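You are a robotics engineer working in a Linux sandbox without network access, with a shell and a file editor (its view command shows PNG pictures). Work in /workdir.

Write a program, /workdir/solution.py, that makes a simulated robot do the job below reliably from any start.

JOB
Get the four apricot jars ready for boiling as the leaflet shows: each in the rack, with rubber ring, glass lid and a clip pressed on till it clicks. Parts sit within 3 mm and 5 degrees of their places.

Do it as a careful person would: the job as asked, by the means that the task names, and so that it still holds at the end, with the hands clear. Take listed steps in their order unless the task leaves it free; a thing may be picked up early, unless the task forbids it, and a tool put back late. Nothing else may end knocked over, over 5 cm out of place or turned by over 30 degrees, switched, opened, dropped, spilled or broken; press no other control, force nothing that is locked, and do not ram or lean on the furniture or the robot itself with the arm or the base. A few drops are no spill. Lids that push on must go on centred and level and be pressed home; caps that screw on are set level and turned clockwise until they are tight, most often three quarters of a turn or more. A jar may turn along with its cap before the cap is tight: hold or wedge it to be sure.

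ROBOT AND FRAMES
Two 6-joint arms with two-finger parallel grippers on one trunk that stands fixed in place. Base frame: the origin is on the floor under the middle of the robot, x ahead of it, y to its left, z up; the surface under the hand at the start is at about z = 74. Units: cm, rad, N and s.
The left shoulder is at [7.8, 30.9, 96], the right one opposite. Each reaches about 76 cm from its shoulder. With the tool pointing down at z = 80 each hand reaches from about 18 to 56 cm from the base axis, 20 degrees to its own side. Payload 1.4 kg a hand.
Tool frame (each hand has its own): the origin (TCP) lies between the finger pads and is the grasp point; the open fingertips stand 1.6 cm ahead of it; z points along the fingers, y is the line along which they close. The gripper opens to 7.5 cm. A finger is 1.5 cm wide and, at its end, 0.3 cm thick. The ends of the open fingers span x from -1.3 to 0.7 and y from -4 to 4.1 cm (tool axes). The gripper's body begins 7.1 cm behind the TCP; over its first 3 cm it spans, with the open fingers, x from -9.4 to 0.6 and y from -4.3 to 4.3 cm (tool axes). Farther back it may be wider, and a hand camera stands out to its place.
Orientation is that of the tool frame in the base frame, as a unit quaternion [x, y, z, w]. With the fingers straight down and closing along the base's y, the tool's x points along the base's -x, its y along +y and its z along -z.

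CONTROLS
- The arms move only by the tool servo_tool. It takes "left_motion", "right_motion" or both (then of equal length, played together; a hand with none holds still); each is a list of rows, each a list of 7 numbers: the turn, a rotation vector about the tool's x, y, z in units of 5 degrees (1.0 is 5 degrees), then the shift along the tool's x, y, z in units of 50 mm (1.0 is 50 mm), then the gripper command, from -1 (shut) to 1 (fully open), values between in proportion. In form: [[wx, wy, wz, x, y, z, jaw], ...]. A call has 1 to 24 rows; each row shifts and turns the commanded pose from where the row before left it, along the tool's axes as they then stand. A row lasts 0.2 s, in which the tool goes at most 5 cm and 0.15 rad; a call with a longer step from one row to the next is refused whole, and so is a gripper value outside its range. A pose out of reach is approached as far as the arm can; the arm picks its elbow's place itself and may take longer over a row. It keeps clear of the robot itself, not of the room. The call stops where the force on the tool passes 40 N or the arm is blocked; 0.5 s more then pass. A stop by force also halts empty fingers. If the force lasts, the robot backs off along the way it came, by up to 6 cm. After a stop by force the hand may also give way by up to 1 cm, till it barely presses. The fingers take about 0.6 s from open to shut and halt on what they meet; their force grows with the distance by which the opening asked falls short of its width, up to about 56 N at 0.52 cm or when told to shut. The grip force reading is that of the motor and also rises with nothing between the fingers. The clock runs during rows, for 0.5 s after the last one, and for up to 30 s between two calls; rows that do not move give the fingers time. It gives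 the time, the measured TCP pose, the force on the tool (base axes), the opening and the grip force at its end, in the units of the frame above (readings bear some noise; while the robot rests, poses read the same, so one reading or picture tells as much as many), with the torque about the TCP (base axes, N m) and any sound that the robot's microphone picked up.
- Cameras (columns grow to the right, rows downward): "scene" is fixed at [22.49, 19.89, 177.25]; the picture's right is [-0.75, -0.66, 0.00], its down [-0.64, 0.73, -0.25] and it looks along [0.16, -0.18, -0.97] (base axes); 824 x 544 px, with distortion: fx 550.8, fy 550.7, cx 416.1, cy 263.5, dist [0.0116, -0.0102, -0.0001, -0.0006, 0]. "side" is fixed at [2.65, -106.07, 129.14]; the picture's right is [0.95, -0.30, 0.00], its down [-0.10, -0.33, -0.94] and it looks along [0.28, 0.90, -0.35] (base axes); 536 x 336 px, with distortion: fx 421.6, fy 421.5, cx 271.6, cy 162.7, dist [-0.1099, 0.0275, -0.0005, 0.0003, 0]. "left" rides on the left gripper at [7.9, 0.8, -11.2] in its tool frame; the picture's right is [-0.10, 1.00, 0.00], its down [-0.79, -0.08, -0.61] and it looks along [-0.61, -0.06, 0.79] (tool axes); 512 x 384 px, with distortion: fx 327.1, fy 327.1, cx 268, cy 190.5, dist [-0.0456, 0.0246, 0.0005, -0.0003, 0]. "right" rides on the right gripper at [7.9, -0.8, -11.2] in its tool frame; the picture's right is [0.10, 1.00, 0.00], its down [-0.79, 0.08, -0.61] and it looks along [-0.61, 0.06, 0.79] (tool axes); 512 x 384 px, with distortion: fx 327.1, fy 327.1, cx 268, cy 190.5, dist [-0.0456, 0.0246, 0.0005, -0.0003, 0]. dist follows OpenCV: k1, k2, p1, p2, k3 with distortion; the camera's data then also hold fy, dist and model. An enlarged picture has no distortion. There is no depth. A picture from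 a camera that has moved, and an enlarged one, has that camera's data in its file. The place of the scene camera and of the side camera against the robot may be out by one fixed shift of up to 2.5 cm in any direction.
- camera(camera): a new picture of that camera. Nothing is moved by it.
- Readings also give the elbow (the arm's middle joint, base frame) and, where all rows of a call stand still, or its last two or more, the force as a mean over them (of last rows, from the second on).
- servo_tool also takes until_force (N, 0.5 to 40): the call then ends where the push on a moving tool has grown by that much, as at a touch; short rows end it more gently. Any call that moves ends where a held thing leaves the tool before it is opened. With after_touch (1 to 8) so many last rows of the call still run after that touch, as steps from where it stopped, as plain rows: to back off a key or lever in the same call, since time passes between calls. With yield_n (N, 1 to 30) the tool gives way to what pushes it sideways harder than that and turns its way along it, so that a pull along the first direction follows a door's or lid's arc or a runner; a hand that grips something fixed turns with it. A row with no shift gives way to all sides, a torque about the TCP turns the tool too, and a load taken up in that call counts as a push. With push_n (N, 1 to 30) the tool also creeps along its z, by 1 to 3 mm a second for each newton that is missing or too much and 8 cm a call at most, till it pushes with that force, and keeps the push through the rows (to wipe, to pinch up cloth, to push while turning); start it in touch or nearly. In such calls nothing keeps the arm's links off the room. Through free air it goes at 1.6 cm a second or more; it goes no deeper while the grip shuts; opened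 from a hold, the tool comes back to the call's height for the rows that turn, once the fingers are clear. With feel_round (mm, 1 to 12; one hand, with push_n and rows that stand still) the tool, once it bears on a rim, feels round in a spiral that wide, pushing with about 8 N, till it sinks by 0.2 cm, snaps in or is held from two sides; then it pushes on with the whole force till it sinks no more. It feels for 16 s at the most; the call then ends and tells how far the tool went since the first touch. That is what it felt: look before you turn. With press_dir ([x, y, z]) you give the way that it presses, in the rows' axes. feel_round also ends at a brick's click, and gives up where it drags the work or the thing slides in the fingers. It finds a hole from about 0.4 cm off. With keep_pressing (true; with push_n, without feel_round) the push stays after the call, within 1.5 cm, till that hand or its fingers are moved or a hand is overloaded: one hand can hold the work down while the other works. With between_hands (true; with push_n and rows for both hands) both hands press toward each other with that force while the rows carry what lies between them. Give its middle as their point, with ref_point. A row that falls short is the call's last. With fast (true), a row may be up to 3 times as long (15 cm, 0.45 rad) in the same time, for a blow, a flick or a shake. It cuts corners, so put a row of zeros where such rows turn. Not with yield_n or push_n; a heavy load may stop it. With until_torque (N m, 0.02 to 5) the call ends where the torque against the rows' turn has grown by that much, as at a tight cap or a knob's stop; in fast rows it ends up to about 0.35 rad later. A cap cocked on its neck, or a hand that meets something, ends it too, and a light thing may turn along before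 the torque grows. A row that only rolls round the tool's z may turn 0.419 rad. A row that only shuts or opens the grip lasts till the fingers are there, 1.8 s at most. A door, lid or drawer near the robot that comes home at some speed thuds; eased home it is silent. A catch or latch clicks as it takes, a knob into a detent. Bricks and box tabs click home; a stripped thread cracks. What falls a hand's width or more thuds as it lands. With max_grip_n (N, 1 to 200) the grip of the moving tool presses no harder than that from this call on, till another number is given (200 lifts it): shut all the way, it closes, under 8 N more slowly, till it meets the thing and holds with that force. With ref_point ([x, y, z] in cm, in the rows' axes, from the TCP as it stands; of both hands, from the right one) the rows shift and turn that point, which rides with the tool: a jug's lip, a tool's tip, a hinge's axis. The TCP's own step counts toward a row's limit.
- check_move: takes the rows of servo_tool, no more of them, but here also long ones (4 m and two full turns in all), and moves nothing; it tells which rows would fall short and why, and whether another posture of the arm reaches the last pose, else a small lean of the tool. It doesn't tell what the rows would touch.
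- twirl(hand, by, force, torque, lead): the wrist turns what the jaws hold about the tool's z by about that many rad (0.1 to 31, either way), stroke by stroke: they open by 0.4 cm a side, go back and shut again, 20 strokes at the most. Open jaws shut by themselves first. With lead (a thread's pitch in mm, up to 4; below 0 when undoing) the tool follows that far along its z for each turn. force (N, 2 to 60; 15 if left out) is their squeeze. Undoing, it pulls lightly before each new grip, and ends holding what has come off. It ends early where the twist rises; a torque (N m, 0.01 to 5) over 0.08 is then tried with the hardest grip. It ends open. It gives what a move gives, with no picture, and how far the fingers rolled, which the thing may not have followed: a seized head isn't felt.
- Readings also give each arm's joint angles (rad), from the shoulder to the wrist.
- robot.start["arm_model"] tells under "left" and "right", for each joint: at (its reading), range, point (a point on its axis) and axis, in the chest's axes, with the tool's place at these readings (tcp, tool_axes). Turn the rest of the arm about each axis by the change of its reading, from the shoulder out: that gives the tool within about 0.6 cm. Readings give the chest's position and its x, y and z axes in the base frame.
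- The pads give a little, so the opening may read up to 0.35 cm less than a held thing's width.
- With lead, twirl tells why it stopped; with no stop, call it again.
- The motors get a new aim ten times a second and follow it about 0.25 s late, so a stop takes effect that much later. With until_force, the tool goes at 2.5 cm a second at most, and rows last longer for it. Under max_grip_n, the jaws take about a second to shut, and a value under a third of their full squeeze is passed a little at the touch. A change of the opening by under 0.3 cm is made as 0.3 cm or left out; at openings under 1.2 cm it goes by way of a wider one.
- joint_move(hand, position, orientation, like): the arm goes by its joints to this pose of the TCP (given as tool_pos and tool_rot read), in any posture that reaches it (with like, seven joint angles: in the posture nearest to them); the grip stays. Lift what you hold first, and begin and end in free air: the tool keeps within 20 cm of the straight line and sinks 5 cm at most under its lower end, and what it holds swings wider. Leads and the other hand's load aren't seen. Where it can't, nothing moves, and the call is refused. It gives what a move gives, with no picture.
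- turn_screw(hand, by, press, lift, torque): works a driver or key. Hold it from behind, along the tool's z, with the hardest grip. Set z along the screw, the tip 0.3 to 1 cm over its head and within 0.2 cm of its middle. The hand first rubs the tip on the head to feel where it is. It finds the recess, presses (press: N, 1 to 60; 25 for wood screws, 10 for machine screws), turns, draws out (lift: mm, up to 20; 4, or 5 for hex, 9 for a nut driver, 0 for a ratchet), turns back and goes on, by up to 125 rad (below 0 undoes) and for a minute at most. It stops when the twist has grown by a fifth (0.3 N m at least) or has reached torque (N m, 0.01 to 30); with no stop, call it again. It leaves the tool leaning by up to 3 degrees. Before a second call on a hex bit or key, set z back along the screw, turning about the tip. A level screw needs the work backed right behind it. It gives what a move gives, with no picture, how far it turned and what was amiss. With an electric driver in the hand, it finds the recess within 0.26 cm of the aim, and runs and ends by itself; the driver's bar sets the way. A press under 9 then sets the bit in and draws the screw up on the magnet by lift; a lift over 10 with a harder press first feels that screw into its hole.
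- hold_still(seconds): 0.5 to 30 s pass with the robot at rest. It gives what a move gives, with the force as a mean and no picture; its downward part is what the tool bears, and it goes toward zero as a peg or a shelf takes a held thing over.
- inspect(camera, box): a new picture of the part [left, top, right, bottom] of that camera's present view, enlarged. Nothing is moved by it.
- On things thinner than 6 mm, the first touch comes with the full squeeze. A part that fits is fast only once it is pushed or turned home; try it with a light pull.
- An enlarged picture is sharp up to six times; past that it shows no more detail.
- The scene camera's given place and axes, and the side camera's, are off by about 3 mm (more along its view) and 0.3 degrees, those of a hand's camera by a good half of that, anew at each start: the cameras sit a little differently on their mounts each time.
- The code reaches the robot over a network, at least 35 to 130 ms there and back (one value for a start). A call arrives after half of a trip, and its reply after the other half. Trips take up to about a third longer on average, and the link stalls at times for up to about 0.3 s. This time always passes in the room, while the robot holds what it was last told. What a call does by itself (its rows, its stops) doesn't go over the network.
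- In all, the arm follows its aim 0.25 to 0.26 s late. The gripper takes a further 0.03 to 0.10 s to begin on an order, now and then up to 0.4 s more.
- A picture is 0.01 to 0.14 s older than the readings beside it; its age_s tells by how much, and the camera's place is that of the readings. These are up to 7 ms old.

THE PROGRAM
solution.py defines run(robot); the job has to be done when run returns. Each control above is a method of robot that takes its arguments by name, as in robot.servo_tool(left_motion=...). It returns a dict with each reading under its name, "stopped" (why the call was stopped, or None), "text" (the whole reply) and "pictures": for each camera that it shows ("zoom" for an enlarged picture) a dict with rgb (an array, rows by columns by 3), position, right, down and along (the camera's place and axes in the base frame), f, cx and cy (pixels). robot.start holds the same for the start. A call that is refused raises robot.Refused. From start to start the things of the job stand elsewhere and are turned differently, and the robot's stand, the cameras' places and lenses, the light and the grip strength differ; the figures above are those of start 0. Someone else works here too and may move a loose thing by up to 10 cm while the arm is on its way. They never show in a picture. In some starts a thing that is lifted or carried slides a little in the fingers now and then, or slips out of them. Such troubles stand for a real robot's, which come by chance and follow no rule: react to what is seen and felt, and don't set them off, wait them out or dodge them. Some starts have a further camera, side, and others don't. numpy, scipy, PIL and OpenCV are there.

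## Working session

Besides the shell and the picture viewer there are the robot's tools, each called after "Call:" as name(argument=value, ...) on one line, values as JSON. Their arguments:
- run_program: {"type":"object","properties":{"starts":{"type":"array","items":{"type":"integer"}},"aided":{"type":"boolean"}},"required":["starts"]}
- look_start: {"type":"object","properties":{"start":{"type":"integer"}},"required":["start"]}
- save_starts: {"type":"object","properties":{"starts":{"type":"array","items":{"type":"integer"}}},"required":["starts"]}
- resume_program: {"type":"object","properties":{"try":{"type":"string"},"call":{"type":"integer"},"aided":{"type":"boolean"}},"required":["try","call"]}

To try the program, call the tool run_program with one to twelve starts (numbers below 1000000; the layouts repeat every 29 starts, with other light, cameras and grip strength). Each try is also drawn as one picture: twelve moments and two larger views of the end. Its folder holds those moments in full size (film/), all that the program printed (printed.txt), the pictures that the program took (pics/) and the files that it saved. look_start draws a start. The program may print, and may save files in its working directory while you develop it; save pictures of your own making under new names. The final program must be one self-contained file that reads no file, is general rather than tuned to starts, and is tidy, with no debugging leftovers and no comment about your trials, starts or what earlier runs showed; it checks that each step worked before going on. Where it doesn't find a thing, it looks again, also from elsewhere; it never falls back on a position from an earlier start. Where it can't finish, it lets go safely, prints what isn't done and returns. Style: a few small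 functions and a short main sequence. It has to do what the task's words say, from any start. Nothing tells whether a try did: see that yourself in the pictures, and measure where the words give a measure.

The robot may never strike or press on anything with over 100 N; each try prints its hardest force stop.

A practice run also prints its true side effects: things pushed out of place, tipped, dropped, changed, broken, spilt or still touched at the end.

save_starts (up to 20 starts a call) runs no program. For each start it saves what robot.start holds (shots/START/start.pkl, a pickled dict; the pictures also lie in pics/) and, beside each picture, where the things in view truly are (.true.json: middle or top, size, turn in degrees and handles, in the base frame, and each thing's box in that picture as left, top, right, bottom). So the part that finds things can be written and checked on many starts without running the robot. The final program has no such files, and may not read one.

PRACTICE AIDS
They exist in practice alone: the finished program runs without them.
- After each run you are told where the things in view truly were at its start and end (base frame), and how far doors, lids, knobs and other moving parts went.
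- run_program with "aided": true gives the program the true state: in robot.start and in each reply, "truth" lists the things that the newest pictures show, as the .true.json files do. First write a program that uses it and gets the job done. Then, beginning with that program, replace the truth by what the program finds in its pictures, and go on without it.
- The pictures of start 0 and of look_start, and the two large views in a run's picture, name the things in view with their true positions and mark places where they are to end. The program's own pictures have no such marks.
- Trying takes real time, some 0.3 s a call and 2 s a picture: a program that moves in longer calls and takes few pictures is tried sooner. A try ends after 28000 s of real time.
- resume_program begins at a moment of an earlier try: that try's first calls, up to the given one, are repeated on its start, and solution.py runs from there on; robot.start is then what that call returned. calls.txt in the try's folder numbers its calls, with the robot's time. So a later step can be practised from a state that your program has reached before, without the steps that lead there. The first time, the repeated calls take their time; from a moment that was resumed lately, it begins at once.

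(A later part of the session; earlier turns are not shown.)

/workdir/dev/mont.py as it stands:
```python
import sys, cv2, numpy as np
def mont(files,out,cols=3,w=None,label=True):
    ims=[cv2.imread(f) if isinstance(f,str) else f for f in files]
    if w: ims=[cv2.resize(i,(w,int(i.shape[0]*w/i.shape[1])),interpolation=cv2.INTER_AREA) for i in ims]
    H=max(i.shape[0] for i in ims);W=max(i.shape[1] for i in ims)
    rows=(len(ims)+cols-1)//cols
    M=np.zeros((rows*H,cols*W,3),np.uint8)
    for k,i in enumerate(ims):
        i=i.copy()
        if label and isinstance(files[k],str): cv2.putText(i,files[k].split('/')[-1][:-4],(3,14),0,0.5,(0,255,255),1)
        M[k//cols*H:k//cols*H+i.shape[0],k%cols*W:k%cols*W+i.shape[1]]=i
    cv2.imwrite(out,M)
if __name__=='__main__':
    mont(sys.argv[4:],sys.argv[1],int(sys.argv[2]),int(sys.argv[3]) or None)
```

```bash
cd /workdir; for s in 110 111 119 125 114; do echo "== $s"; grep -i "trouble\|missed\|askew\|STOP\|END\|SCAN\|NUDGE" runs/055_start$s/log.txt | grep -v " f " | cut -c1-170; done
```

```text
== 110
 205   ASKEW ring
 205 NUDGE ring [45.06 15.7  82.96] tilt 8.6 uphill 14 ('left', 'yaw -73 lean 17')
 251   ASKEW ring
 251 NUDGE ring [45.04 25.73 83.03] tilt 12.4 uphill 64 ('left', 'yaw -30 lean 28')
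 743 TROUBLE/PRINT all four jars are ready
 743 END t 1094 cpu 61 wall 1657
== 111
 213   ASKEW ring
 213 NUDGE ring [45.66  7.73 83.13] tilt 12.0 uphill 27 ('left', 'yaw -68 lean 18')
 263   ASKEW ring
 449   ASKEW lid
 449 NUDGE lid [37.34 19.23 83.18] tilt 8.6 uphill -176 ('left', 'yaw -85 lean 12')
 466   MISSED width 0.03 F [-0.8, -0.2, 0.1]
 468 TROUBLE/PRINT the fingers missed a clip
 862 TROUBLE/PRINT all four jars are ready
 862 END t 1263 cpu 74 wall 1856
== 119
 209   ASKEW ring
 209 NUDGE ring [59.73 -1.89 83.31] tilt 13.1 uphill 32 ('left', 'yaw -47 lean 36')
 260   ASKEW ring
 260 NUDGE ring [59.92  8.17 83.18] tilt 11.3 uphill 36 ('left', 'yaw -49 lean 34')
 304   ASKEW ring
 304 NUDGE ring [49.64 -1.69 83.1 ] tilt 10.3 uphill -61 ('right', 'yaw 28 lean 18')
 358   ASKEW ring
 358 NUDGE ring [49.92  8.38 83.12] tilt 9.9 uphill 17 ('left', 'yaw -76 lean 22')
 401   ASKEW lid
 602    STOP stopped in row 11 (left hand): the arm was blocked; the commanded pose is now the measured one
 916 TROUBLE/PRINT all four jars are ready
 916 END t 1401 cpu 67 wall 1966
== 125
  79 SCAN right [17. -0. 95.] [('jar', 4, 0), ('ring', 3, 1), ('lid', 4, 0), ('clip', 4, 0)]
  87 SCAN right [ 38. -27.  88.] [('jar', 4, 0), ('ring', 3, 1), ('lid', 4, 0), ('clip', 4, 0)]
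  95 SCAN right [ 49. -19.  88.] [('jar', 4, 0), ('ring', 3, 1), ('lid', 4, 0), ('clip', 4, 0)]
 105 SCAN left [41. 11. 88.] [('jar', 4, 0), ('ring', 3, 1), ('lid', 4, 0), ('clip', 4, 0)]
 113 SCAN left [48. 25. 95.] [('jar', 4, 0), ('ring', 3, 1), ('lid', 4, 0), ('clip', 4, 0)]
 121 SCAN left [42. 46. 95.] [('jar', 4, 0), ('ring', 3, 1), ('lid', 4, 0), ('clip', 4, 0)]
 218   MISSED width 0.0 F [0.7, 0.6, -0.4]
 220 TROUBLE/PRINT the fingers missed a jar
 257 SCAN right [18. -0. 95.] [('jar', 1, 0), ('ring', 3, 1), ('lid', 4, 0), ('clip', 4, 0)]
 265 SCAN right [ 38. -27.  88.] [('jar', 1, 0), ('ring', 3, 1), ('lid', 4, 0), ('clip', 4, 0)]
 273 SCAN right [ 49. -19.  88.] [('jar', 1, 0), ('ring', 3, 1), ('lid', 4, 0), ('clip', 4, 0)]
 283 SCAN left [41. 11. 88.] [('jar', 1, 0), ('ring', 3, 1), ('lid', 4, 0), ('clip', 4, 0)]
 291 SCAN left [48. 25. 95.] [('jar', 1, 0), ('ring', 3, 1), ('lid', 4, 0), ('clip', 4, 0)]
 299 SCAN left [38. 38. 88.] [('jar', 1, 0), ('ring', 3, 1), ('lid', 4, 0), ('clip', 4, 0)]
 362   ASKEW ring
 362 NUDGE ring [62.    4.08 83.12] tilt 8.6 uphill -14 ('left', 'yaw -69 lean 37')
 445 TROUBLE/PRINT no ring is in sight
 498   ASKEW ring
 498 NUDGE ring [50.8  14.04 83.08] tilt 21.3 uphill -32 ('left', 'yaw 65 lean 27')
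 515 NUDGE ring [51.62 14.06 83.08] tilt 13.8 uphill -81 ('left', 'yaw 16 lean 23')
 779   MISSED width 1.12 F [-0.1, -0.1, 5.9]
 781 TROUBLE/PRINT the fingers missed a clip
 805   MISSED width 1.12 F [-0.4, 0.5, 5.6]
 807 TROUBLE/PRINT the fingers missed a clip
 830 SCAN right [18. -0. 95.] [('jar', 0, 0), ('ring', 0, 0), ('lid', 0, 0), ('clip', 1, 1)]
 836 SCAN right [ 38. -27.  88.] [('jar', 0, 0), ('ring', 0, 0), ('lid', 0, 0), ('clip', 2, 0)]
 958 TROUBLE/PRINT a clip is not where it was seen
 980 SCAN right [18. -0. 95.] [('jar', 0, 0), ('ring', 0, 0), ('lid', 0, 0), ('clip', 0, 1)]
 986 SCAN right [ 38. -27.  88.] [('jar', 0, 0), ('ring', 0, 0), ('lid', 0, 0), ('clip', 0, 1)]
 992 SCAN right [ 49. -19.  88.] [('jar', 0, 0), ('ring', 0, 0), ('lid', 0, 0), ('clip', 0, 1)]
1000 SCAN left [38.  5. 88.] [('jar', 0, 0), ('ring', 0, 0), ('lid', 0, 0), ('clip', 0, 1)]
1006 SCAN left [48. 25. 95.] [('jar', 0, 0), ('ring', 0, 0), ('lid', 0, 0), ('clip', 0, 1)]
1009 SCAN left [38. 38. 88.] [('jar', 0, 0), ('ring', 0, 0), ('lid', 0, 0), ('clip', 1, 0)]
1013 TROUBLE/PRINT a clip is not where it was seen
1026 TROUBLE/PRINT a clip is not where it was seen
1048 SCAN right [17. -0. 95.] [('jar', 0, 0), ('ring', 0, 0), ('lid', 0, 0), ('clip', 0, 1)]
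1054 SCAN right [ 38. -27.  88.] [('jar', 0, 0), ('ring', 0, 0), ('lid', 0, 0), ('clip', 0, 1)]
1057 SCAN right [ 49. -19.  88.] [('jar', 0, 0), ('ring', 0, 0), ('lid', 0, 0), ('clip', 1, 0)]
1057 TROUBLE/PRINT no clip can be taken
1068 TROUBLE/PRINT no clip can be taken
1089 SCAN right [17. -0. 95.] [('jar', 0, 0), ('ring', 0, 0), ('lid', 0, 0), ('clip', 0, 1)]
1095 SCAN right [ 38. -27.  88.] [('jar', 0, 0), ('ring', 0, 0), ('lid', 0, 0), ('clip', 0, 1)]
1101 SCAN right [ 49. -19.  88.] [('jar', 0, 0), ('ring', 0, 0), ('lid', 0, 0), ('clip', 0, 1)]
1109 SCAN left [38.  5. 88.] [('jar', 0, 0), ('ring', 0, 0), ('lid', 0, 0), ('clip', 0, 1)]
1115 SCAN left [48. 25. 95.] [('jar', 0, 0), ('ring', 0, 0), ('lid', 0, 0), ('clip', 0, 1)]
1121 SCAN left [38. 38. 88.] [('jar', 0, 0), ('ring', 0, 0), ('lid', 0, 0), ('clip', 1, 0)]
1131 TROUBLE/PRINT a clip is not where it was seen
1142 TROUBLE/PRINT no clip can be taken
1154 TROUBLE/PRINT a clip is not where it was seen
1174 SCAN right [17. -1. 95.] [('jar', 0, 0), ('ring', 0, 0), ('lid', 0, 0), ('clip', 0, 1)]
1180 SCAN right [ 38. -27.  88.] [('jar', 0, 0), ('ring', 0, 0), ('lid', 0, 0), ('clip', 0, 1)]
1183 SCAN right [ 49. -19.  88.] [('jar', 0, 0), ('ring', 0, 0), ('lid', 0, 0), ('clip', 1, 0)]
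1183 TROUBLE/PRINT no clip can be taken
1183 END t 1662 cpu 194 wall 2141
1183 END t 1662 cpu 194 wall 2141
== 114
  84 SCAN right [18. -0. 95.] [('jar', 4, 0), ('ring', 2, 2), ('lid', 4, 0), ('clip', 4, 0)]
  92 SCAN right [ 38. -25.  88.] [('jar', 4, 0), ('ring', 2, 2), ('lid', 4, 0), ('clip', 4, 0)]
 100 SCAN right [ 49. -19.  88.] [('jar', 4, 0), ('ring', 2, 2), ('lid', 4, 0), ('clip', 4, 0)]
 112 SCAN left [47. 12. 88.] [('jar', 4, 0), ('ring', 2, 2), ('lid', 4, 0), ('clip', 4, 0)]
 121 SCAN left [48. 21. 88.] [('jar', 4, 0), ('ring', 2, 2), ('lid', 4, 0), ('clip', 4, 0)]
 129 SCAN left [31. 36. 88.] [('jar', 4, 0), ('ring', 2, 2), ('lid', 4, 0), ('clip', 4, 0)]
 141   MISSED width 0.0 F [-0.4, -0.9, 0.9]
 143 TROUBLE/PRINT the fingers missed a jar
 185 SCAN right [17. -0. 95.] [('jar', 4, 0), ('ring', 2, 2), ('lid', 4, 0), ('clip', 4, 0)]
 193 SCAN right [ 38. -25.  88.] [('jar', 4, 0), ('ring', 2, 2), ('lid', 4, 0), ('clip', 4, 0)]
 201 SCAN right [ 49. -19.  88.] [('jar', 4, 0), ('ring', 2, 2), ('lid', 4, 0), ('clip', 4, 0)]
 212 SCAN left [46. 12. 88.] [('jar', 4, 0), ('ring', 2, 2), ('lid', 4, 0), ('clip', 4, 0)]
 221 SCAN left [48. 21. 88.] [('jar', 4, 0), ('ring', 2, 2), ('lid', 4, 0), ('clip', 4, 0)]
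 229 SCAN left [31. 36. 88.] [('jar', 4, 0), ('ring', 2, 2), ('lid', 4, 0), ('clip', 4, 0)]
 287 TROUBLE/PRINT a jar is not where it was seen
 323 SCAN right [17. -0. 95.] [('jar', 2, 0), ('ring', 2, 2), ('lid', 4, 0), ('clip', 4, 0)]
 331 SCAN right [ 38. -25.  88.] [('jar', 2, 0), ('ring', 2, 2), ('lid', 4, 0), ('clip', 4, 0)]
 339 SCAN right [ 48. -19.  88.] [('jar', 2, 0), ('ring', 2, 2), ('lid', 4, 0), ('clip', 4, 0)]
 349 SCAN left [40.  0. 88.] [('jar', 2, 0), ('ring', 2, 2), ('lid', 4, 0), ('clip', 4, 0)]
 357 SCAN left [49. 28. 88.] [('jar', 2, 0), ('ring', 2, 2), ('lid', 4, 0), ('clip', 4, 0)]
 365 SCAN left [38. 38. 88.] [('jar', 2, 0), ('ring', 2, 2), ('lid', 4, 0), ('clip', 4, 0)]
 382   MISSED width 0.0 F [-0.1, 0.0, 0.9]
 384 TROUBLE/PRINT the fingers missed a jar
 420 SCAN right [18. -0. 95.] [('jar', 2, 0), ('ring', 2, 2), ('lid', 4, 0), ('clip', 4, 0)]
 428 SCAN right [ 38. -25.  88.] [('jar', 2, 0), ('ring', 2, 2), ('lid', 4, 0), ('clip', 4, 0)]
 436 SCAN right [ 49. -19.  88.] [('jar', 2, 0), ('ring', 2, 2), ('lid', 4, 0), ('clip', 4, 0)]
 446 SCAN left [40.  0. 88.] [('jar', 2, 0), ('ring', 2, 2), ('lid', 4, 0), ('clip', 4, 0)]
 454 SCAN left [48. 28. 88.] [('jar', 2, 0), ('ring', 2, 2), ('lid', 4, 0), ('clip', 4, 0)]
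 462 SCAN left [38. 38. 88.] [('jar', 2, 0), ('ring', 2, 2), ('lid', 4, 0), ('clip', 4, 0)]
 483   MISSED width 0.0 F [-0.7, -0.8, 1.8]
 485 TROUBLE/PRINT the fingers missed a jar
 522 SCAN right [17. -0. 95.] [('jar', 2, 0), ('ring', 2, 2), ('lid', 4, 0), ('clip', 4, 0)]
 530 SCAN right [ 38. -25.  88.] [('jar', 2, 0), ('ring', 2, 2), ('lid', 4, 0), ('clip', 4, 0)]
 538 SCAN right [ 48. -19.  88.] [('jar', 2, 0), ('ring', 2, 2), ('lid', 4, 0), ('clip', 4, 0)]
 548 SCAN left [40. -0. 88.] [('jar', 2, 0), ('ring', 2, 2), ('lid', 4, 0), ('clip', 4, 0)]
 556 SCAN left [49. 28. 88.] [('jar', 2, 0), ('ring', 2, 2), ('lid', 4, 0), ('clip', 4, 0)]
 564 SCAN left [39. 36. 88.] [('jar', 2, 0), ('ring', 2, 2), ('lid', 4, 0), ('clip', 4, 0)]
 578    STOP stopped in row 7 (left hand): the held thing left the tool; the commanded pose is now the measured one
 578 TROUBLE/PRINT the left hand was held up on its way
 617 SCAN right [18. -0. 95.] [('jar', 2, 0), ('ring', 2, 2), ('lid', 4, 0), ('clip', 4, 0)]
 625 SCAN right [ 38. -25.  88.] [('jar', 2, 0), ('ring', 2, 2), ('lid', 4, 0), ('clip', 4, 0)]
 633 SCAN right [ 48. -19.  88.] [('jar', 2, 0), ('ring', 2, 2), ('lid', 4, 0), ('clip', 4, 0)]
 643 SCAN left [40.  0. 88.] [('jar', 2, 0), ('ring', 2, 2), ('lid', 4, 0), ('clip', 4, 0)]
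 651 SCAN left [48. 28. 88.] [('jar', 2, 0), ('ring', 2, 2), ('lid', 4, 0), ('clip', 4, 0)]
 659 SCAN left [38. 38. 88.] [('jar', 2, 0), ('ring', 2, 2), ('lid', 4, 0), ('clip', 4, 0)]
 781 TROUBLE/PRINT no ring is in sight
 824    STOP stopped in row 1 (left hand): the force on the tool passed its limit at 47 N (the readings are from after the stop); the commanded pose is now the measured o
 836   ASKEW ring
 836 NUDGE ring [34.35  8.96 82.91] tilt 8.9 uphill -3 ('right', 'yaw 86 lean 22')
 897   ASKEW ring
 897 NUDGE ring [34.99 18.97 83.  ] tilt 11.4 uphill -14 ('right', 'yaw 70 lean 29')
 935    STOP stopped in row 4 (left hand): the held thing left the tool; the commanded pose is now the measured one
 938 TROUBLE/PRINT a lid has slipped in the fingers
 999    STOP stopped in row 4 (left hand): the held thing left the tool; the commanded pose is now the measured one
1002 TROUBLE/PRINT a lid has slipped in the fingers
1108   ASKEW lid
1108 NUDGE lid [35.12 18.99 84.32] tilt 19.3 uphill -164 ('left', 'yaw -62 lean 19')
1370 TROUBLE/PRINT all four jars are ready
1370 END t 1913 cpu 289 wall 2475
```

```bash
cd /workdir; awk '$1>=765 && $1<=830' runs/055_start125/log.txt | grep -v " f " | cut -c1-190; echo; awk '$1<=20' runs/055_start125/log.txt | grep -v " f " | cut -c1-190 | head -30; ls runs/055_start125/ov | awk -F_ '$1>=770 && $1<=810'
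```

```text
 766   see approach   clip s0.49 d [-0.16  0.04 -0.02] r2 tilt 90.2 err [-0.26  0.16 -0.17] T 90 
 772   see pick       clip s0.47 d [ 0.07 -0.06  0.07] r0 tilt 90.4 err [-0.19  0.09 -0.09] T 90 
 778   lowered miss [ 0.11  0.01 -0.2 ] [-0.3  0.2  0.2] F [-1.3, 0.0, 0.5]
 779   MISSED width 1.12 F [-0.1, -0.1, 5.9]
 781 TROUBLE/PRINT the fingers missed a clip
 788 rack [56.79  8.88 74.9 ] 92.7 [ 0.21 -1.51  0.  ]
 790 SURVEY [('jar', 0, 0), ('ring', 0, 0), ('lid', 0, 0), ('clip', 2, 0)]
 791 PLAN clip 1 right [ 39.  -32.2  74.7] tilt 90 yaw -242 lean 25 r1.5 t 1096 cpu 106
 795   see approach   clip s0.44 d [-0.17  0.02 -0.03] r2 tilt 90.7 err [-0.29  0.1  -0.16] T 90 
 800   see pick       clip s0.47 d [ 0.09 -0.04  0.06] r0 tilt 90.3 err [-0.18  0.05 -0.07] T 90 
 804   lowered miss [-0.05 -0.02 -0.17] [-1.1  0.7  0. ] F [0.0, 1.1, 3.6]
 805   MISSED width 1.12 F [-0.4, 0.5, 5.6]
 807 TROUBLE/PRINT the fingers missed a clip
 814 rack [56.79  8.89 74.9 ] 92.7 [ 0.21 -1.51  0.  ]
 816   id clip False s0.44 [ 39.34 -31.93  74.78] tilt 90 err [-0.15  0.23 -0.02] 90
 817   id clip False s0.45 [ 39.34 -31.97  74.71] tilt 90 err [-0.15  0.19 -0.09] 90
 818   id clip False s0.43 [ 39.34 -31.96  74.72] tilt 90 err [-0.15  0.2  -0.08] 90
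 819   id clip False s0.43 [ 39.35 -31.98  74.7 ] tilt 90 err [-0.14  0.19 -0.1 ] 90
 820   id clip False s0.18 [ 38.05 -25.4   75.97] tilt 16
 821   id clip False s0.31 [ 39.41 -32.71  74.8 ] tilt 92 err [-0.08 -0.54  0.02] 90
 822   id clip False s0.45 [ 39.35 -31.98  74.68] tilt 90 err [-0.14  0.18 -0.12] 90
 822 SURVEY [('jar', 0, 0), ('ring', 0, 0), ('lid', 0, 0), ('clip', 1, 1)]
 827   id clip False s0.20 [ 37.58 -29.68  75.97] tilt 123
 828   id clip False s0.21 [35.06 26.21 75.14] tilt 126
 829   id clip False s0.19 [ 36.83 -30.76  75.44] tilt 69 err [-2.65  1.04  0.44] 90
 830   id clip False s0.22 [31.54 23.12 75.31] tilt 109
 830 SCAN right [18. -0. 95.] [('jar', 0, 0), ('ring', 0, 0), ('lid', 0, 0), ('clip', 1, 1)]

   9 rack [56.81  8.89 74.9 ] 92.7 [ 0.21 -1.51  0.  ]
  10   id ring False s0.04 [ 17.68 -48.65  75.81] tilt 14
  11   id ring False s0.05 [ 17.65 -48.87  75.82] tilt 14
  12   id ring False s0.05 [ 17.57 -48.86  75.79] tilt 14
0772_pick_clip.jpg
0779_missed.jpg
0795_approach_clip.jpg
0800_pick_clip.jpg
0805_missed.jpg
```

```bash
cd /workdir; cat src/p5_see.py
```

```text
# ---------------------------------------------------------------- fitting outlines to pictures

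# Round edges: radius, height, and which way the two faces beside the edge look (0: seen through glass).
ROUND_EDGES = {
    "jar": [(1.94, 8.4, 0, 0), (1.94, 6.5, 0, 0), (2.87, 7.5, 1, 1), (2.87, 7.0, 1, -1), (2.38, 6.2, 1, 0),
            (2.38, 0.5, 1, -1), (2.77, 0.1, 1, -1)],
    "ring": [(RIM, 0.15, 1, 1), (RIM, -0.15, 1, -1), (RING_HOLE, 0.15, -1, 1), (RING_HOLE, -0.15, -1, -1)],
    "lid": [(2.85, 0.6, 1, 1), (2.85, -0.6, 1, -1), (2.26, 0.6, 0, 0), (2.36, 0.2, 0, 0), (0.77, 0.65, 0, 0)],
}
WALLS = {"jar": [(2.77, 0.4, 6.3), (2.38, 0.5, 6.2)], "ring": [], "lid": [(2.85, -0.5, 0.5)]}
# Cylinders (radius, low, high) whose outlines run just inside and just outside a thing's colour.
PAINT = {"jar": [(2.0, 1.0, 5.8), (2.9, -0.1, 6.8)], "ring": [(2.62, 0.05, 0.1), (3.25, -0.2, 0.2)],
         "lid": [(2.5, 0.3, 0.6), (3.3, -0.6, 0.6)]}
EDGE_LENGTH = {"jar": 60, "ring": 50, "lid": 50, "clip": 30, "fingers": 12}
SHARP_EDGES = {
    "clip": ([polyline(CLIP + Y * y, 0.35) for y in (-STRIP, STRIP)]
             + [polyline([fold - Y * STRIP, fold + Y * STRIP], 0.55) for fold in CLIP]),
    "fingers": [polyline(finger, 0.15) for finger in FINGERS],
}
# How far a fit may turn (rad) and shift (cm) its guess.
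CLOSELY, FREELY, ON_THE_TOP = [0.08] * 3 + [0.4] * 3, [0.1] * 3 + [0.5] * 3, [0.1] * 3 + [0.4, 0.4, 0.15]
RANDOM = np.random.default_rng(0)


def ramp(value, low, high):
    return np.clip((value - low) / (high - low), 0, 1)


def tint(rgb, kind, white):
    """How much each pixel has the colour of that kind of thing, from 0 to 1."""
    r, g, b = np.moveaxis(np.log(cv2.GaussianBlur(np.float32(rgb), (0, 0), 0.8) + 8) - np.float32(white), -1, 0)
    if kind == "jar":
        return ramp(r - b, 0.25, 0.45) * ramp(r - g, 0.1, 0.22) * ramp(g - b - 0.45 * (r - g), -0.02, 0.06)
    if kind == "ring":
        return ramp(r - g, 0.35, 0.6) * ramp(g - b - 0.5 * (r - g), 0.05, -0.05)
    if kind == "lid":
        return ramp(g - (r + b) / 2, 0.04, 0.09) * ramp(g - b, -0.09, -0.02) * ramp(g - b, 0.45, 0.3) * ramp(g - r, 0.0, 0.08)
    if kind == "mat":
        return ramp(b - r, 0.3, 0.45) * ramp(b - g, 0.08, 0.16)
    return np.zeros_like(r)


def edges(rgb):
    """Sharp edges as vectors at twice their angle, faint ones nearly as long as strong ones."""
    logs = cv2.GaussianBlur(np.log(np.float32(rgb) + 20), (0, 0), 0.9)
    gx, gy = [cv2.Sobel(logs, cv2.CV_32F, *order) for order in ((1, 0), (0, 1))]
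    field = cv2.GaussianBlur(np.dstack([(gy * gy - gx * gx).sum(2), -2 * (gx * gy).sum(2)]), (0, 0), 0.8)
    energy = norm(field, axis=2)
    floor = 4 * np.median(energy) + 1e-4
    strength = np.sqrt(energy)
    crest = np.maximum(strength - cv2.GaussianBlur(cv2.erode(strength, np.ones((7, 7))), (0, 0), 2) - 0.5 * np.sqrt(floor), 0)
    return field * (crest / (cv2.dilate(strength, np.ones((5, 5))) + np.sqrt(floor)) * 1.3 / (energy + 1e-9))[..., None]


def arc(eye, radius, z, side, face, rule=np.logical_or):
    points, out = circle(radius, z, int(14 * radius) + 4), circle(1, 0, int(14 * radius) + 4)
    seen = rule(side * ((eye - points) * out).sum(1) >= 0, face * (eye[2] - z) > 0)
    return points[seen], np.cross(Z, out[seen]) * 2 * np.pi * radius / len(points)


def flanks(eye, radius, low, high):
    """The two straight lines in the outline of a cylinder."""
    if norm(eye[:2]) < 1.2 * radius:
        return []
    feet = [rot(Z * (heading(eye) + sign * np.arccos(radius / norm(eye[:2])))) @ X * radius for sign in (1, -1)]
    return [polyline([foot + Z * low, foot + Z * high], 0.45) for foot in feet]


def outline(kind, eye):
    """Short pieces (middles and spans) of the edges seen from an eye, in the thing's own frame."""
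    lines = SHARP_EDGES.get(kind) or ([arc(eye, *edge) for edge in ROUND_EDGES[kind]]
                                      + [line for wall in WALLS[kind] for line in flanks(eye, *wall)])
    return [np.concatenate(part) for part in zip(*lines)]


def marks(view, kind, T):
    """Points of a thing at T with what the picture should hold there: two edge terms and the colour."""
    eye = apply(inv(T), view.T[:3, 3])
    points, spans = outline(kind, eye)
    flat, ends = [view.project(apply(T, p)) @ [1, 1j] / view.scale(T[:3, 3]) for p in (points, points + spans)]
    length, way = np.abs(ends - flat), np.exp(1j * np.angle(ends - flat))
    apart = np.complex64((flat - flat[:, None]) / way[:, None])
    overlap = np.exp(-0.5 * ((apart.real / 0.3) ** 2 + (apart.imag / 0.1) ** 2)) @ length / (0.3 * np.sqrt(2 * np.pi))
    terms = way ** 2 * length / np.maximum(overlap, 1) / EDGE_LENGTH[kind]
    terms = np.c_[terms.real, terms.imag, np.zeros(len(terms))]
    for (radius, low, high), weight in zip(PAINT.get(kind, ()), (0.25, -0.2)):
        lines = [arc(eye, radius, z, 1, face, np.logical_xor) for z, face in ((low, -1), (high, 1))] + flanks(eye, radius, low, high)
        paint = np.concatenate([line[0] for line in lines])
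        points, terms = np.r_[points, paint], np.r_[terms, np.tile(Z * weight / len(paint), (len(paint), 1))]
    return points, np.float32(terms / max(view.inside(view.project(apply(T, points))).mean(), 0.7))


def features(view, kind, blur):
    """The picture's edges and colour, blurred by so many pixels."""
    if "edges" not in view.cache:
        view.cache["edges"] = edges(view.rgb)
    if kind not in view.cache:
        view.cache[kind] = tint(view.rgb, kind, view.white)
    blur = round(max(blur, 0.7), 1)
    if (kind, blur) not in view.cache:
        both = cv2.GaussianBlur(np.float32(np.dstack([view.cache["edges"], view.cache[kind]])), (0, 0), blur)
        both[..., :2] = (both[..., :2] - 0.7 * cv2.blur(both[..., :2], (int(3 * blur + 6) * 2 + 1,) * 2)) * (1 + blur / 4)
        view.cache[kind, blur] = both
    return view.cache[kind, blur]


def fit(view, kind, T, spread, axes=np.eye(3), blurs=(0.12, 0.07, 0.035)):
    """The pose near T that suits the picture best. spread: how far it may be turned and shifted, in the given axes."""
    middle, spread = SHAPE[kind].mean(0), np.asarray(spread, float)
    centre, scale = apply(T, middle), view.scale(apply(T, middle))

    def poses(x):
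        R = Rotation.from_rotvec(x[:, :3] @ axes.T).as_matrix() @ T[:3, :3]
        return R, centre + x[:, 3:] @ axes.T - R @ middle

    def rate(x, points, terms, blur):
        R, p = poses(x)
        pixels = np.float32(view.project(points @ R.transpose(0, 2, 1) + p[:, None]))
        found = cv2.remap(features(view, kind, blur * scale), pixels, None, cv2.INTER_LINEAR)
        return found.reshape(len(x), -1) @ terms.ravel() - 0.004 * ((x / spread) ** 2).sum(1)

    mean, found, ray = np.zeros(6), T, unit(centre - view.T[:3, 3]) @ axes
    for blur in blurs:
        model, weight = marks(view, kind, found), np.diag(1 / spread ** 2 + np.repeat([(1.8 / blur) ** 2, 0.05], 3))
        weight[3:, 3:] += (np.eye(3) - np.outer(ray, ray) * (1 - (3.5 * scale / view.f) ** 2)) / (1.5 * blur) ** 2
        root = np.linalg.cholesky(inv(weight))
        for _ in range(5):
            x = mean + np.r_[np.zeros((1, 6)), RANDOM.standard_normal((99, 6))] @ root.T
            best = x[np.argsort(-rate(x, *model, blur))[:10]]
            moves, mean = best - mean, best.mean(0)
            root = np.linalg.cholesky(0.7 * moves.T @ moves / len(best) + 0.22 * root @ root.T)
        found = pose(*[part[0] for part in poses(mean[None])])
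    points, terms = marks(view, kind, found)
    painted = np.float32(view.project(apply(found, points[terms[:, 2] > 0])))
    colour = cv2.remap(view.cache[kind], painted[None], None, cv2.INTER_LINEAR).mean() if kind in PAINT else 1.0
    return Thing(kind, found, rate(mean[None], points, terms, blurs[-1])[0], colour)


def rests(kind):
    """The ways in which a thing can lie on a level top."""
    if kind == "clip":
        return ([rot(Z * yaw * DEG) @ rot(X * roll * DEG) for yaw in range(0, 360, 12) for roll in (68, 90, 112)]
                + [rot(Z * yaw * DEG) @ rot(X * roll * DEG) for yaw in range(0, 180, 12) for roll in (0, 180)])
    leaning = [rot(axis * 13 * DEG) for axis in circle(1, 0, 8)]
    return [np.eye(3)] + leaning + [rot(axis * np.pi / 2) for axis in circle(1, 0, 30) if kind == "jar"]


def resting(kind, R, spot):
    points = SHAPE[kind] @ R.T
    return pose(R, spot - np.r_[points.mean(0)[:2], points[:, 2].min()])


def likeliest_of(things):
    return max(things, key=lambda thing: thing.score)


def search(view, kind, guesses, within, spread, keep=8):
    """Slide each guessed pose over the picture by up to so many cm, then fit the best of them."""
    centre = apply(guesses[0], SHAPE[kind].mean(0))
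    step = 0.16 * view.scale(centre)
    size, free = 41, int(within / 0.16)
    grid = np.stack(np.meshgrid(*[np.arange(-size - free, size + free + 1)] * 2), -1) * step + view.project(centre)
    patch = cv2.remap(features(view, kind, 1.1 * step), np.float32(grid), None, cv2.INTER_LINEAR)
    found = []
    for T in guesses:
        points, terms = marks(view, kind, T)
        cells = np.clip(np.round((view.project(apply(T, points)) - view.project(centre)) / step).astype(int), -size, size) + size
        template = np.zeros((2 * size + 1, 2 * size + 1, 3), np.float32)
        np.add.at(template, (cells[:, 1], cells[:, 0]), terms)
        _, score, _, place = cv2.minMaxLoc(cv2.matchTemplate(patch, template, cv2.TM_CCORR))
        middle = apply(T, SHAPE[kind].mean(0))
        found.append((score, shift(view.at_height(view.project(middle) + (np.array(place) - free) * step, middle[2])[0] - middle) @ T))
    found.sort(key=lambda f: -f[0])
    rough = sorted((fit(view, kind, T, spread, blurs=(0.12, 0.07)) for _, T in found[:keep]), key=lambda thing: -thing.score)
    return likeliest_of(fit(view, kind, thing.T, spread, blurs=(0.06, 0.035)) for thing in rough[:2])


def glass_beyond(view, jar, way):
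    """How green the picture is just beyond the fruit, that way along a lying jar's axis."""
    ray = unit(jar.middle - view.T[:3, 3])
    across = unit(np.cross(ray, way * jar.T[:3, 2]))
    strip = view.plan(pose(np.c_[np.cross(across, ray), across, ray], jar.middle), (10, 0.9), 10)
    r, g, b = (np.log(np.float32(strip) + 8).mean(0) - view.white).T
    bare = (r - g)[100:165] < 0.4 * np.median((r - g)[85:115])
    green = (g - (r + b) / 2)[100 + np.argmax(np.convolve(bare, np.ones(8), "valid") == 8):]
    return green[7:14].mean() - 0.5 * green[25:32].mean()


def right_way_round(view, jar):
    """A jar on its side looks much the same either way round, but more glass shows at its mouth."""
    hinge, way = shift(apply(jar.T, Z * 3.35)), np.pi * (glass_beyond(view, jar, -1) > glass_beyond(view, jar, 1))
    across = unit(np.cross(Z, jar.T[:3, 2]))
    guesses = [hinge @ turn(across * (way + tip)) @ inv(hinge) @ jar.T for tip in (0, 0.17, -0.17)]
    return search(view, "jar", guesses, 1.0, FREELY)
```

```bash
cd /workdir; R=runs/055_start125; dev/py dev/mont.py tmp/m.jpg 3 520 $R/ov/0772_pick_clip.jpg $R/ov/0779_missed.jpg $R/ov/0805_missed.jpg; grep -h "hold right" runs/05[2-5]_start*/log.txt | awk '{print $4}' | sort -n | uniq -c | tr '\n' ';'; echo; awk '$1<=80' $R/log.txt | grep -v " f \|cal" | cut -c1-190 | head -30; ls $R/ov | head -20 | tr '\n' ' '
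```

```text
      1 0.24;     15 0.76;     17 0.77;      6 0.78;      1 0.8;      1 0.84;      1 5.67;      1 5.68;      2 5.7;      2 5.71;      2 5.72;      2 5.73;      1 6.52;      5 6.54;      3 6.55;      1 6.56;      4 6.57;      1 6.61;
   9 rack [56.81  8.89 74.9 ] 92.7 [ 0.21 -1.51  0.  ]
  10   id ring False s0.04 [ 17.68 -48.65  75.81] tilt 14
  11   id ring False s0.05 [ 17.65 -48.87  75.82] tilt 14
  12   id ring False s0.05 [ 17.57 -48.86  75.79] tilt 14
  28   id ring False s0.25 [73.37 38.51 75.75] tilt 6
  29   id ring False s0.25 [73.64 38.65 75.11] tilt 5
  30   id ring False s0.13 [71.27 37.51 75.81] tilt 16
  31   id ring False s0.12 [70.95 37.47 75.8 ] tilt 13
  32   id ring False s0.24 [73.36 38.51 75.77] tilt 6
  33   id ring False s0.25 [73.64 38.65 75.1 ] tilt 5
  33 SURVEY [('jar', 4, 0), ('ring', 3, 1), ('lid', 4, 0), ('clip', 4, 0)]
  35 fingers left 0.82 [-0.05  0.08  0.12]
  55 fingers right 0.81 [-0.37  0.03  0.1 ]
  74   id ring False s-0.00 [ 13.47 -50.1   75.8 ] tilt 13
  75   id ring False s-0.00 [ 13.47 -50.12  75.8 ] tilt 13
  76   id ring False s0.07 [43.82 24.56 75.12] tilt 9
  77   id ring False s0.08 [43.55 23.75 75.73] tilt 18
  78   id ring False s0.08 [36.08 23.8  75.76] tilt 16
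  79   id ring False s0.07 [ 37.87 -25.01  75.8 ] tilt 17
  79 SCAN right [17. -0. 95.] [('jar', 4, 0), ('ring', 3, 1), ('lid', 4, 0), ('clip', 4, 0)]
0010_id_ring.jpg 0011_id_ring.jpg 0012_id_ring.jpg 0028_id_ring.jpg 0029_id_ring.jpg 0030_id_ring.jpg 0031_id_ring.jpg 0032_id_ring.jpg 0033_id_ring.jpg 0074_id_ring.jpg 0075_id_ring.jpg 0076_id_ring.jpg 0077_id_ring.jpg 0078_id_ring.jpg 0079_id_ring.jpg 0082_id_ring.jpg 0083_id_ring.jpg 0084_id_ring.jpg 0085_id_ring.jpg 0086_id_ring.jpg 
```

View /workdir/tmp/m.jpg

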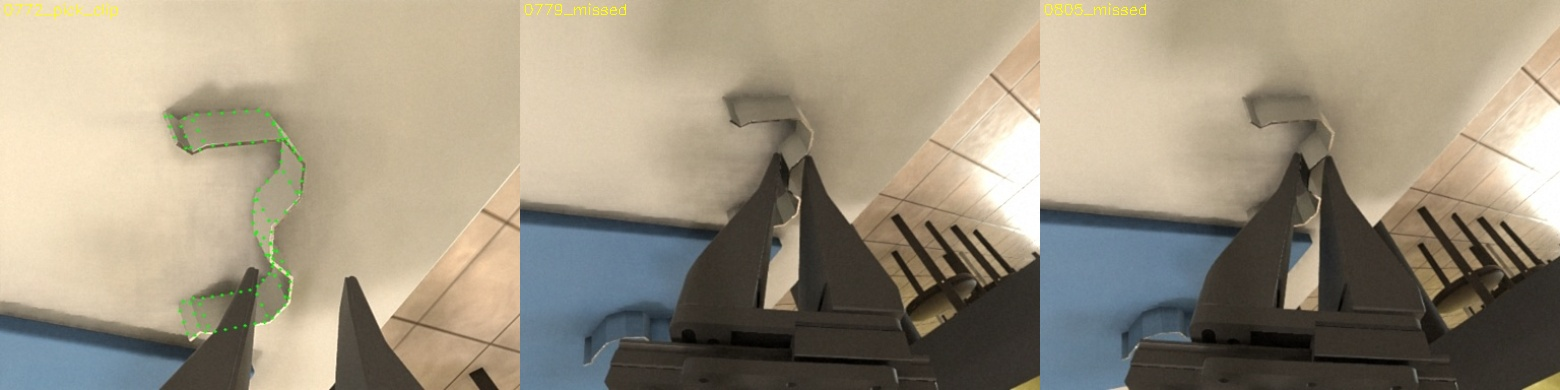

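```bash
cd /workdir; for s in 125 114; do awk '$1<=135 || ($1>=205 && $1<=222)' runs/055_start$s/log.txt | grep -v " f \|cal\|False s0.[01]\|False s-0" | cut -c1-150 | head -32; done; ls runs/055_start114/pics | head -40 | tr '\n' ' '; ls runs/055_start114/ov | awk -F_ '$1>=129 && $1<=145' | tr '\n' ' ';  ls runs/055_start125/ov | awk -F_ '$1>=205 && $1<=222' | tr '\n' ' '
```

```text
   9 rack [56.81  8.89 74.9 ] 92.7 [ 0.21 -1.51  0.  ]
  28   id ring False s0.25 [73.37 38.51 75.75] tilt 6
  29   id ring False s0.25 [73.64 38.65 75.11] tilt 5
  32   id ring False s0.24 [73.36 38.51 75.77] tilt 6
  33   id ring False s0.25 [73.64 38.65 75.1 ] tilt 5
  33 SURVEY [('jar', 4, 0), ('ring', 3, 1), ('lid', 4, 0), ('clip', 4, 0)]
  35 fingers left 0.82 [-0.05  0.08  0.12]
  55 fingers right 0.81 [-0.37  0.03  0.1 ]
  79 SCAN right [17. -0. 95.] [('jar', 4, 0), ('ring', 3, 1), ('lid', 4, 0), ('clip', 4, 0)]
  87 SCAN right [ 38. -27.  88.] [('jar', 4, 0), ('ring', 3, 1), ('lid', 4, 0), ('clip', 4, 0)]
  95 SCAN right [ 49. -19.  88.] [('jar', 4, 0), ('ring', 3, 1), ('lid', 4, 0), ('clip', 4, 0)]
 105 SCAN left [41. 11. 88.] [('jar', 4, 0), ('ring', 3, 1), ('lid', 4, 0), ('clip', 4, 0)]
 112   id ring False s0.49 [63.53 37.5  74.98] tilt 3 err [ 1.12  0.51 -0.92] 0
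 113 SCAN left [48. 25. 95.] [('jar', 4, 0), ('ring', 3, 1), ('lid', 4, 0), ('clip', 4, 0)]
 121 SCAN left [42. 46. 95.] [('jar', 4, 0), ('ring', 3, 1), ('lid', 4, 0), ('clip', 4, 0)]
 121 PLAN jar 0 left [46.8 27.2 80. ] tilt 1 yaw -5 lean 32 r9.4 to [62.   4.1 74.9] yaw -27 lean 32 t 169 cpu 37
 124   see approach   jar  s0.49 d [ 0.23  0.09 -0.47] r1 tilt 1.2 err [0.19 0.12 0.09] T 0 
 130   lowered miss [ 0.11  0.01 -0.  ] [ 0.  -0.3 -0. ] F [-2.0, 0.0, -1.5]
 131   hold left 5.64 miss [-0.04 -0.01 -0.09]
 134   load jar #0 s0.39 (0.39) w5.64 d [-0.04 -0.01  0.05] r [-0.  0.  0.] tilt 1.6 err [ 0.22 -0.05  0.16] T 1
 205   see approach   jar  s0.30 d [ 1.38  1.32 -0.75] r6 tilt 9.1 
 205 PLAN jar 3 left [39.8 36.9 79.1] tilt 9 yaw 16 lean 19 r9.7 to [51.6 13.6 74.9] yaw -12 lean 20 t 293 cpu 45
 208   see approach   jar  s0.25 d [ 0.38  0.44 -0.3 ] r6 tilt 14.3 
 217   lowered miss [ 0.12  0.02 -0.02] [0.4 0.3 0. ] F [-0.5, 1.0, 0.4]
 218   MISSED width 0.0 F [0.7, 0.6, -0.4]
 220 TROUBLE/PRINT the fingers missed a jar
   9 rack [39.72 13.57 74.9 ] 85.6 [0.72 0.27 0.  ]
  32 SURVEY [('jar', 4, 0), ('ring', 2, 2), ('lid', 4, 0), ('clip', 4, 0)]
  34 fingers left 0.81 [ 0.05  0.02 -0.13]
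  55 fingers right 0.78 [-0.19  0.07  0.25]
  63    TEXT right hand out of reach, approached as far as the arm can: row 24 (row 24: the arm would meet the robot's body; short by 0.6 cm and 0.017
  63   TRAVEL the right hand was held up on its way goal [10.74  5.81 95.  ] [1.6  0.23 1.7  1.07 0.56 1.27] at [12.87  4.14 94.29] [1.53 0.13 1.85 0.
  84 SCAN right [18. -0. 95.] [('jar', 4, 0), ('ring', 2, 2), ('lid', 4, 0), ('clip', 4, 0)]
  92 SCAN right [ 38. -25.  88.] [('jar', 4, 0), ('ring', 2, 2), ('lid', 4, 0), ('clip', 4, 0)]
 100 SCAN right [ 49. -19.  88.] [('jar', 4, 0), ('ring', 2, 2), ('lid', 4, 0), ('clip', 4, 0)]
 112 SCAN left [47. 12. 88.] [('jar', 4, 0), ('ring', 2, 2), ('lid', 4, 0), ('clip', 4, 0)]
 121 SCAN left [48. 21. 88.] [('jar', 4, 0), ('ring', 2, 2), ('lid', 4, 0), ('clip', 4, 0)]
 129   id ring False s0.20 [34.27 33.44 76.7 ] tilt 10
 129 SCAN left [31. 36. 88.] [('jar', 4, 0), ('ring', 2, 2), ('lid', 4, 0), ('clip', 4, 0)]
 129 PLAN jar 0 left [38.9 42.8 79.3] tilt 12 yaw -13 lean 30 r9.7 to [44.3  8.2 74.9] yaw -34 lean 20 t 202 cpu 42
 132   see approach   jar  s0.34 d [1.37 0.09 0.  ] r14 tilt 14.5 
 132 PLAN jar 0 left [40.1 44.  79.3] tilt 14 yaw -3 lean 34 r9.8 to [44.3  8.2 74.9] yaw -34 lean 20 t 211 cpu 44
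 135   see approach   jar  s0.27 d [ 1.02  0.24 -0.7 ] r3 tilt 17.0 
 212 SCAN left [46. 12. 88.] [('jar', 4, 0), ('ring', 2, 2), ('lid', 4, 0), ('clip', 4, 0)]
 221 SCAN left [48. 21. 88.] [('jar', 4, 0), ('ring', 2, 2), ('lid', 4, 0), ('clip', 4, 0)]
000_left.json 000_left.png 000_right.json 000_right.png 000_scene.json 000_scene.png 000_side.json 000_side.png 008_scene.json 008_scene.png 009_zoom.json 009_zoom.png 010_scene.json 010_scene.png 011_zoom.json 011_zoom.png 012_zoom.json 012_zoom.png 013_zoom.json 013_zoom.png 014_zoom.json 014_zoom.png 015_zoom.json 015_zoom.png 016_zoom.json 016_zoom.png 017_zoom.json 017_zoom.png 018_zoom.json 018_zoom.png 019_zoom.json 019_zoom.png 020_zoom.json 020_zoom.png 022_zoom.json 022_zoom.png 023_zoom.json 023_zoom.png 024_zoom.json 024_zoom.png 0129_id_ring.jpg 0132_approach_jar.jpg 0135_approach_jar.jpg 0141_missed.jpg 0205_approach_jar.jpg 0208_approach_jar.jpg 0218_missed.jpg 
```

```bash
cd /workdir; A=runs/055_start114; B=runs/055_start125; dev/py dev/mont.py tmp/m.jpg 3 560 $A/pics/010_scene.png $A/ov/0132_approach_jar.jpg $A/ov/0135_approach_jar.jpg $B/pics/010_scene.png $B/ov/0205_approach_jar.jpg $B/ov/0112_id_ring.jpg
```

```text
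(no output)
```

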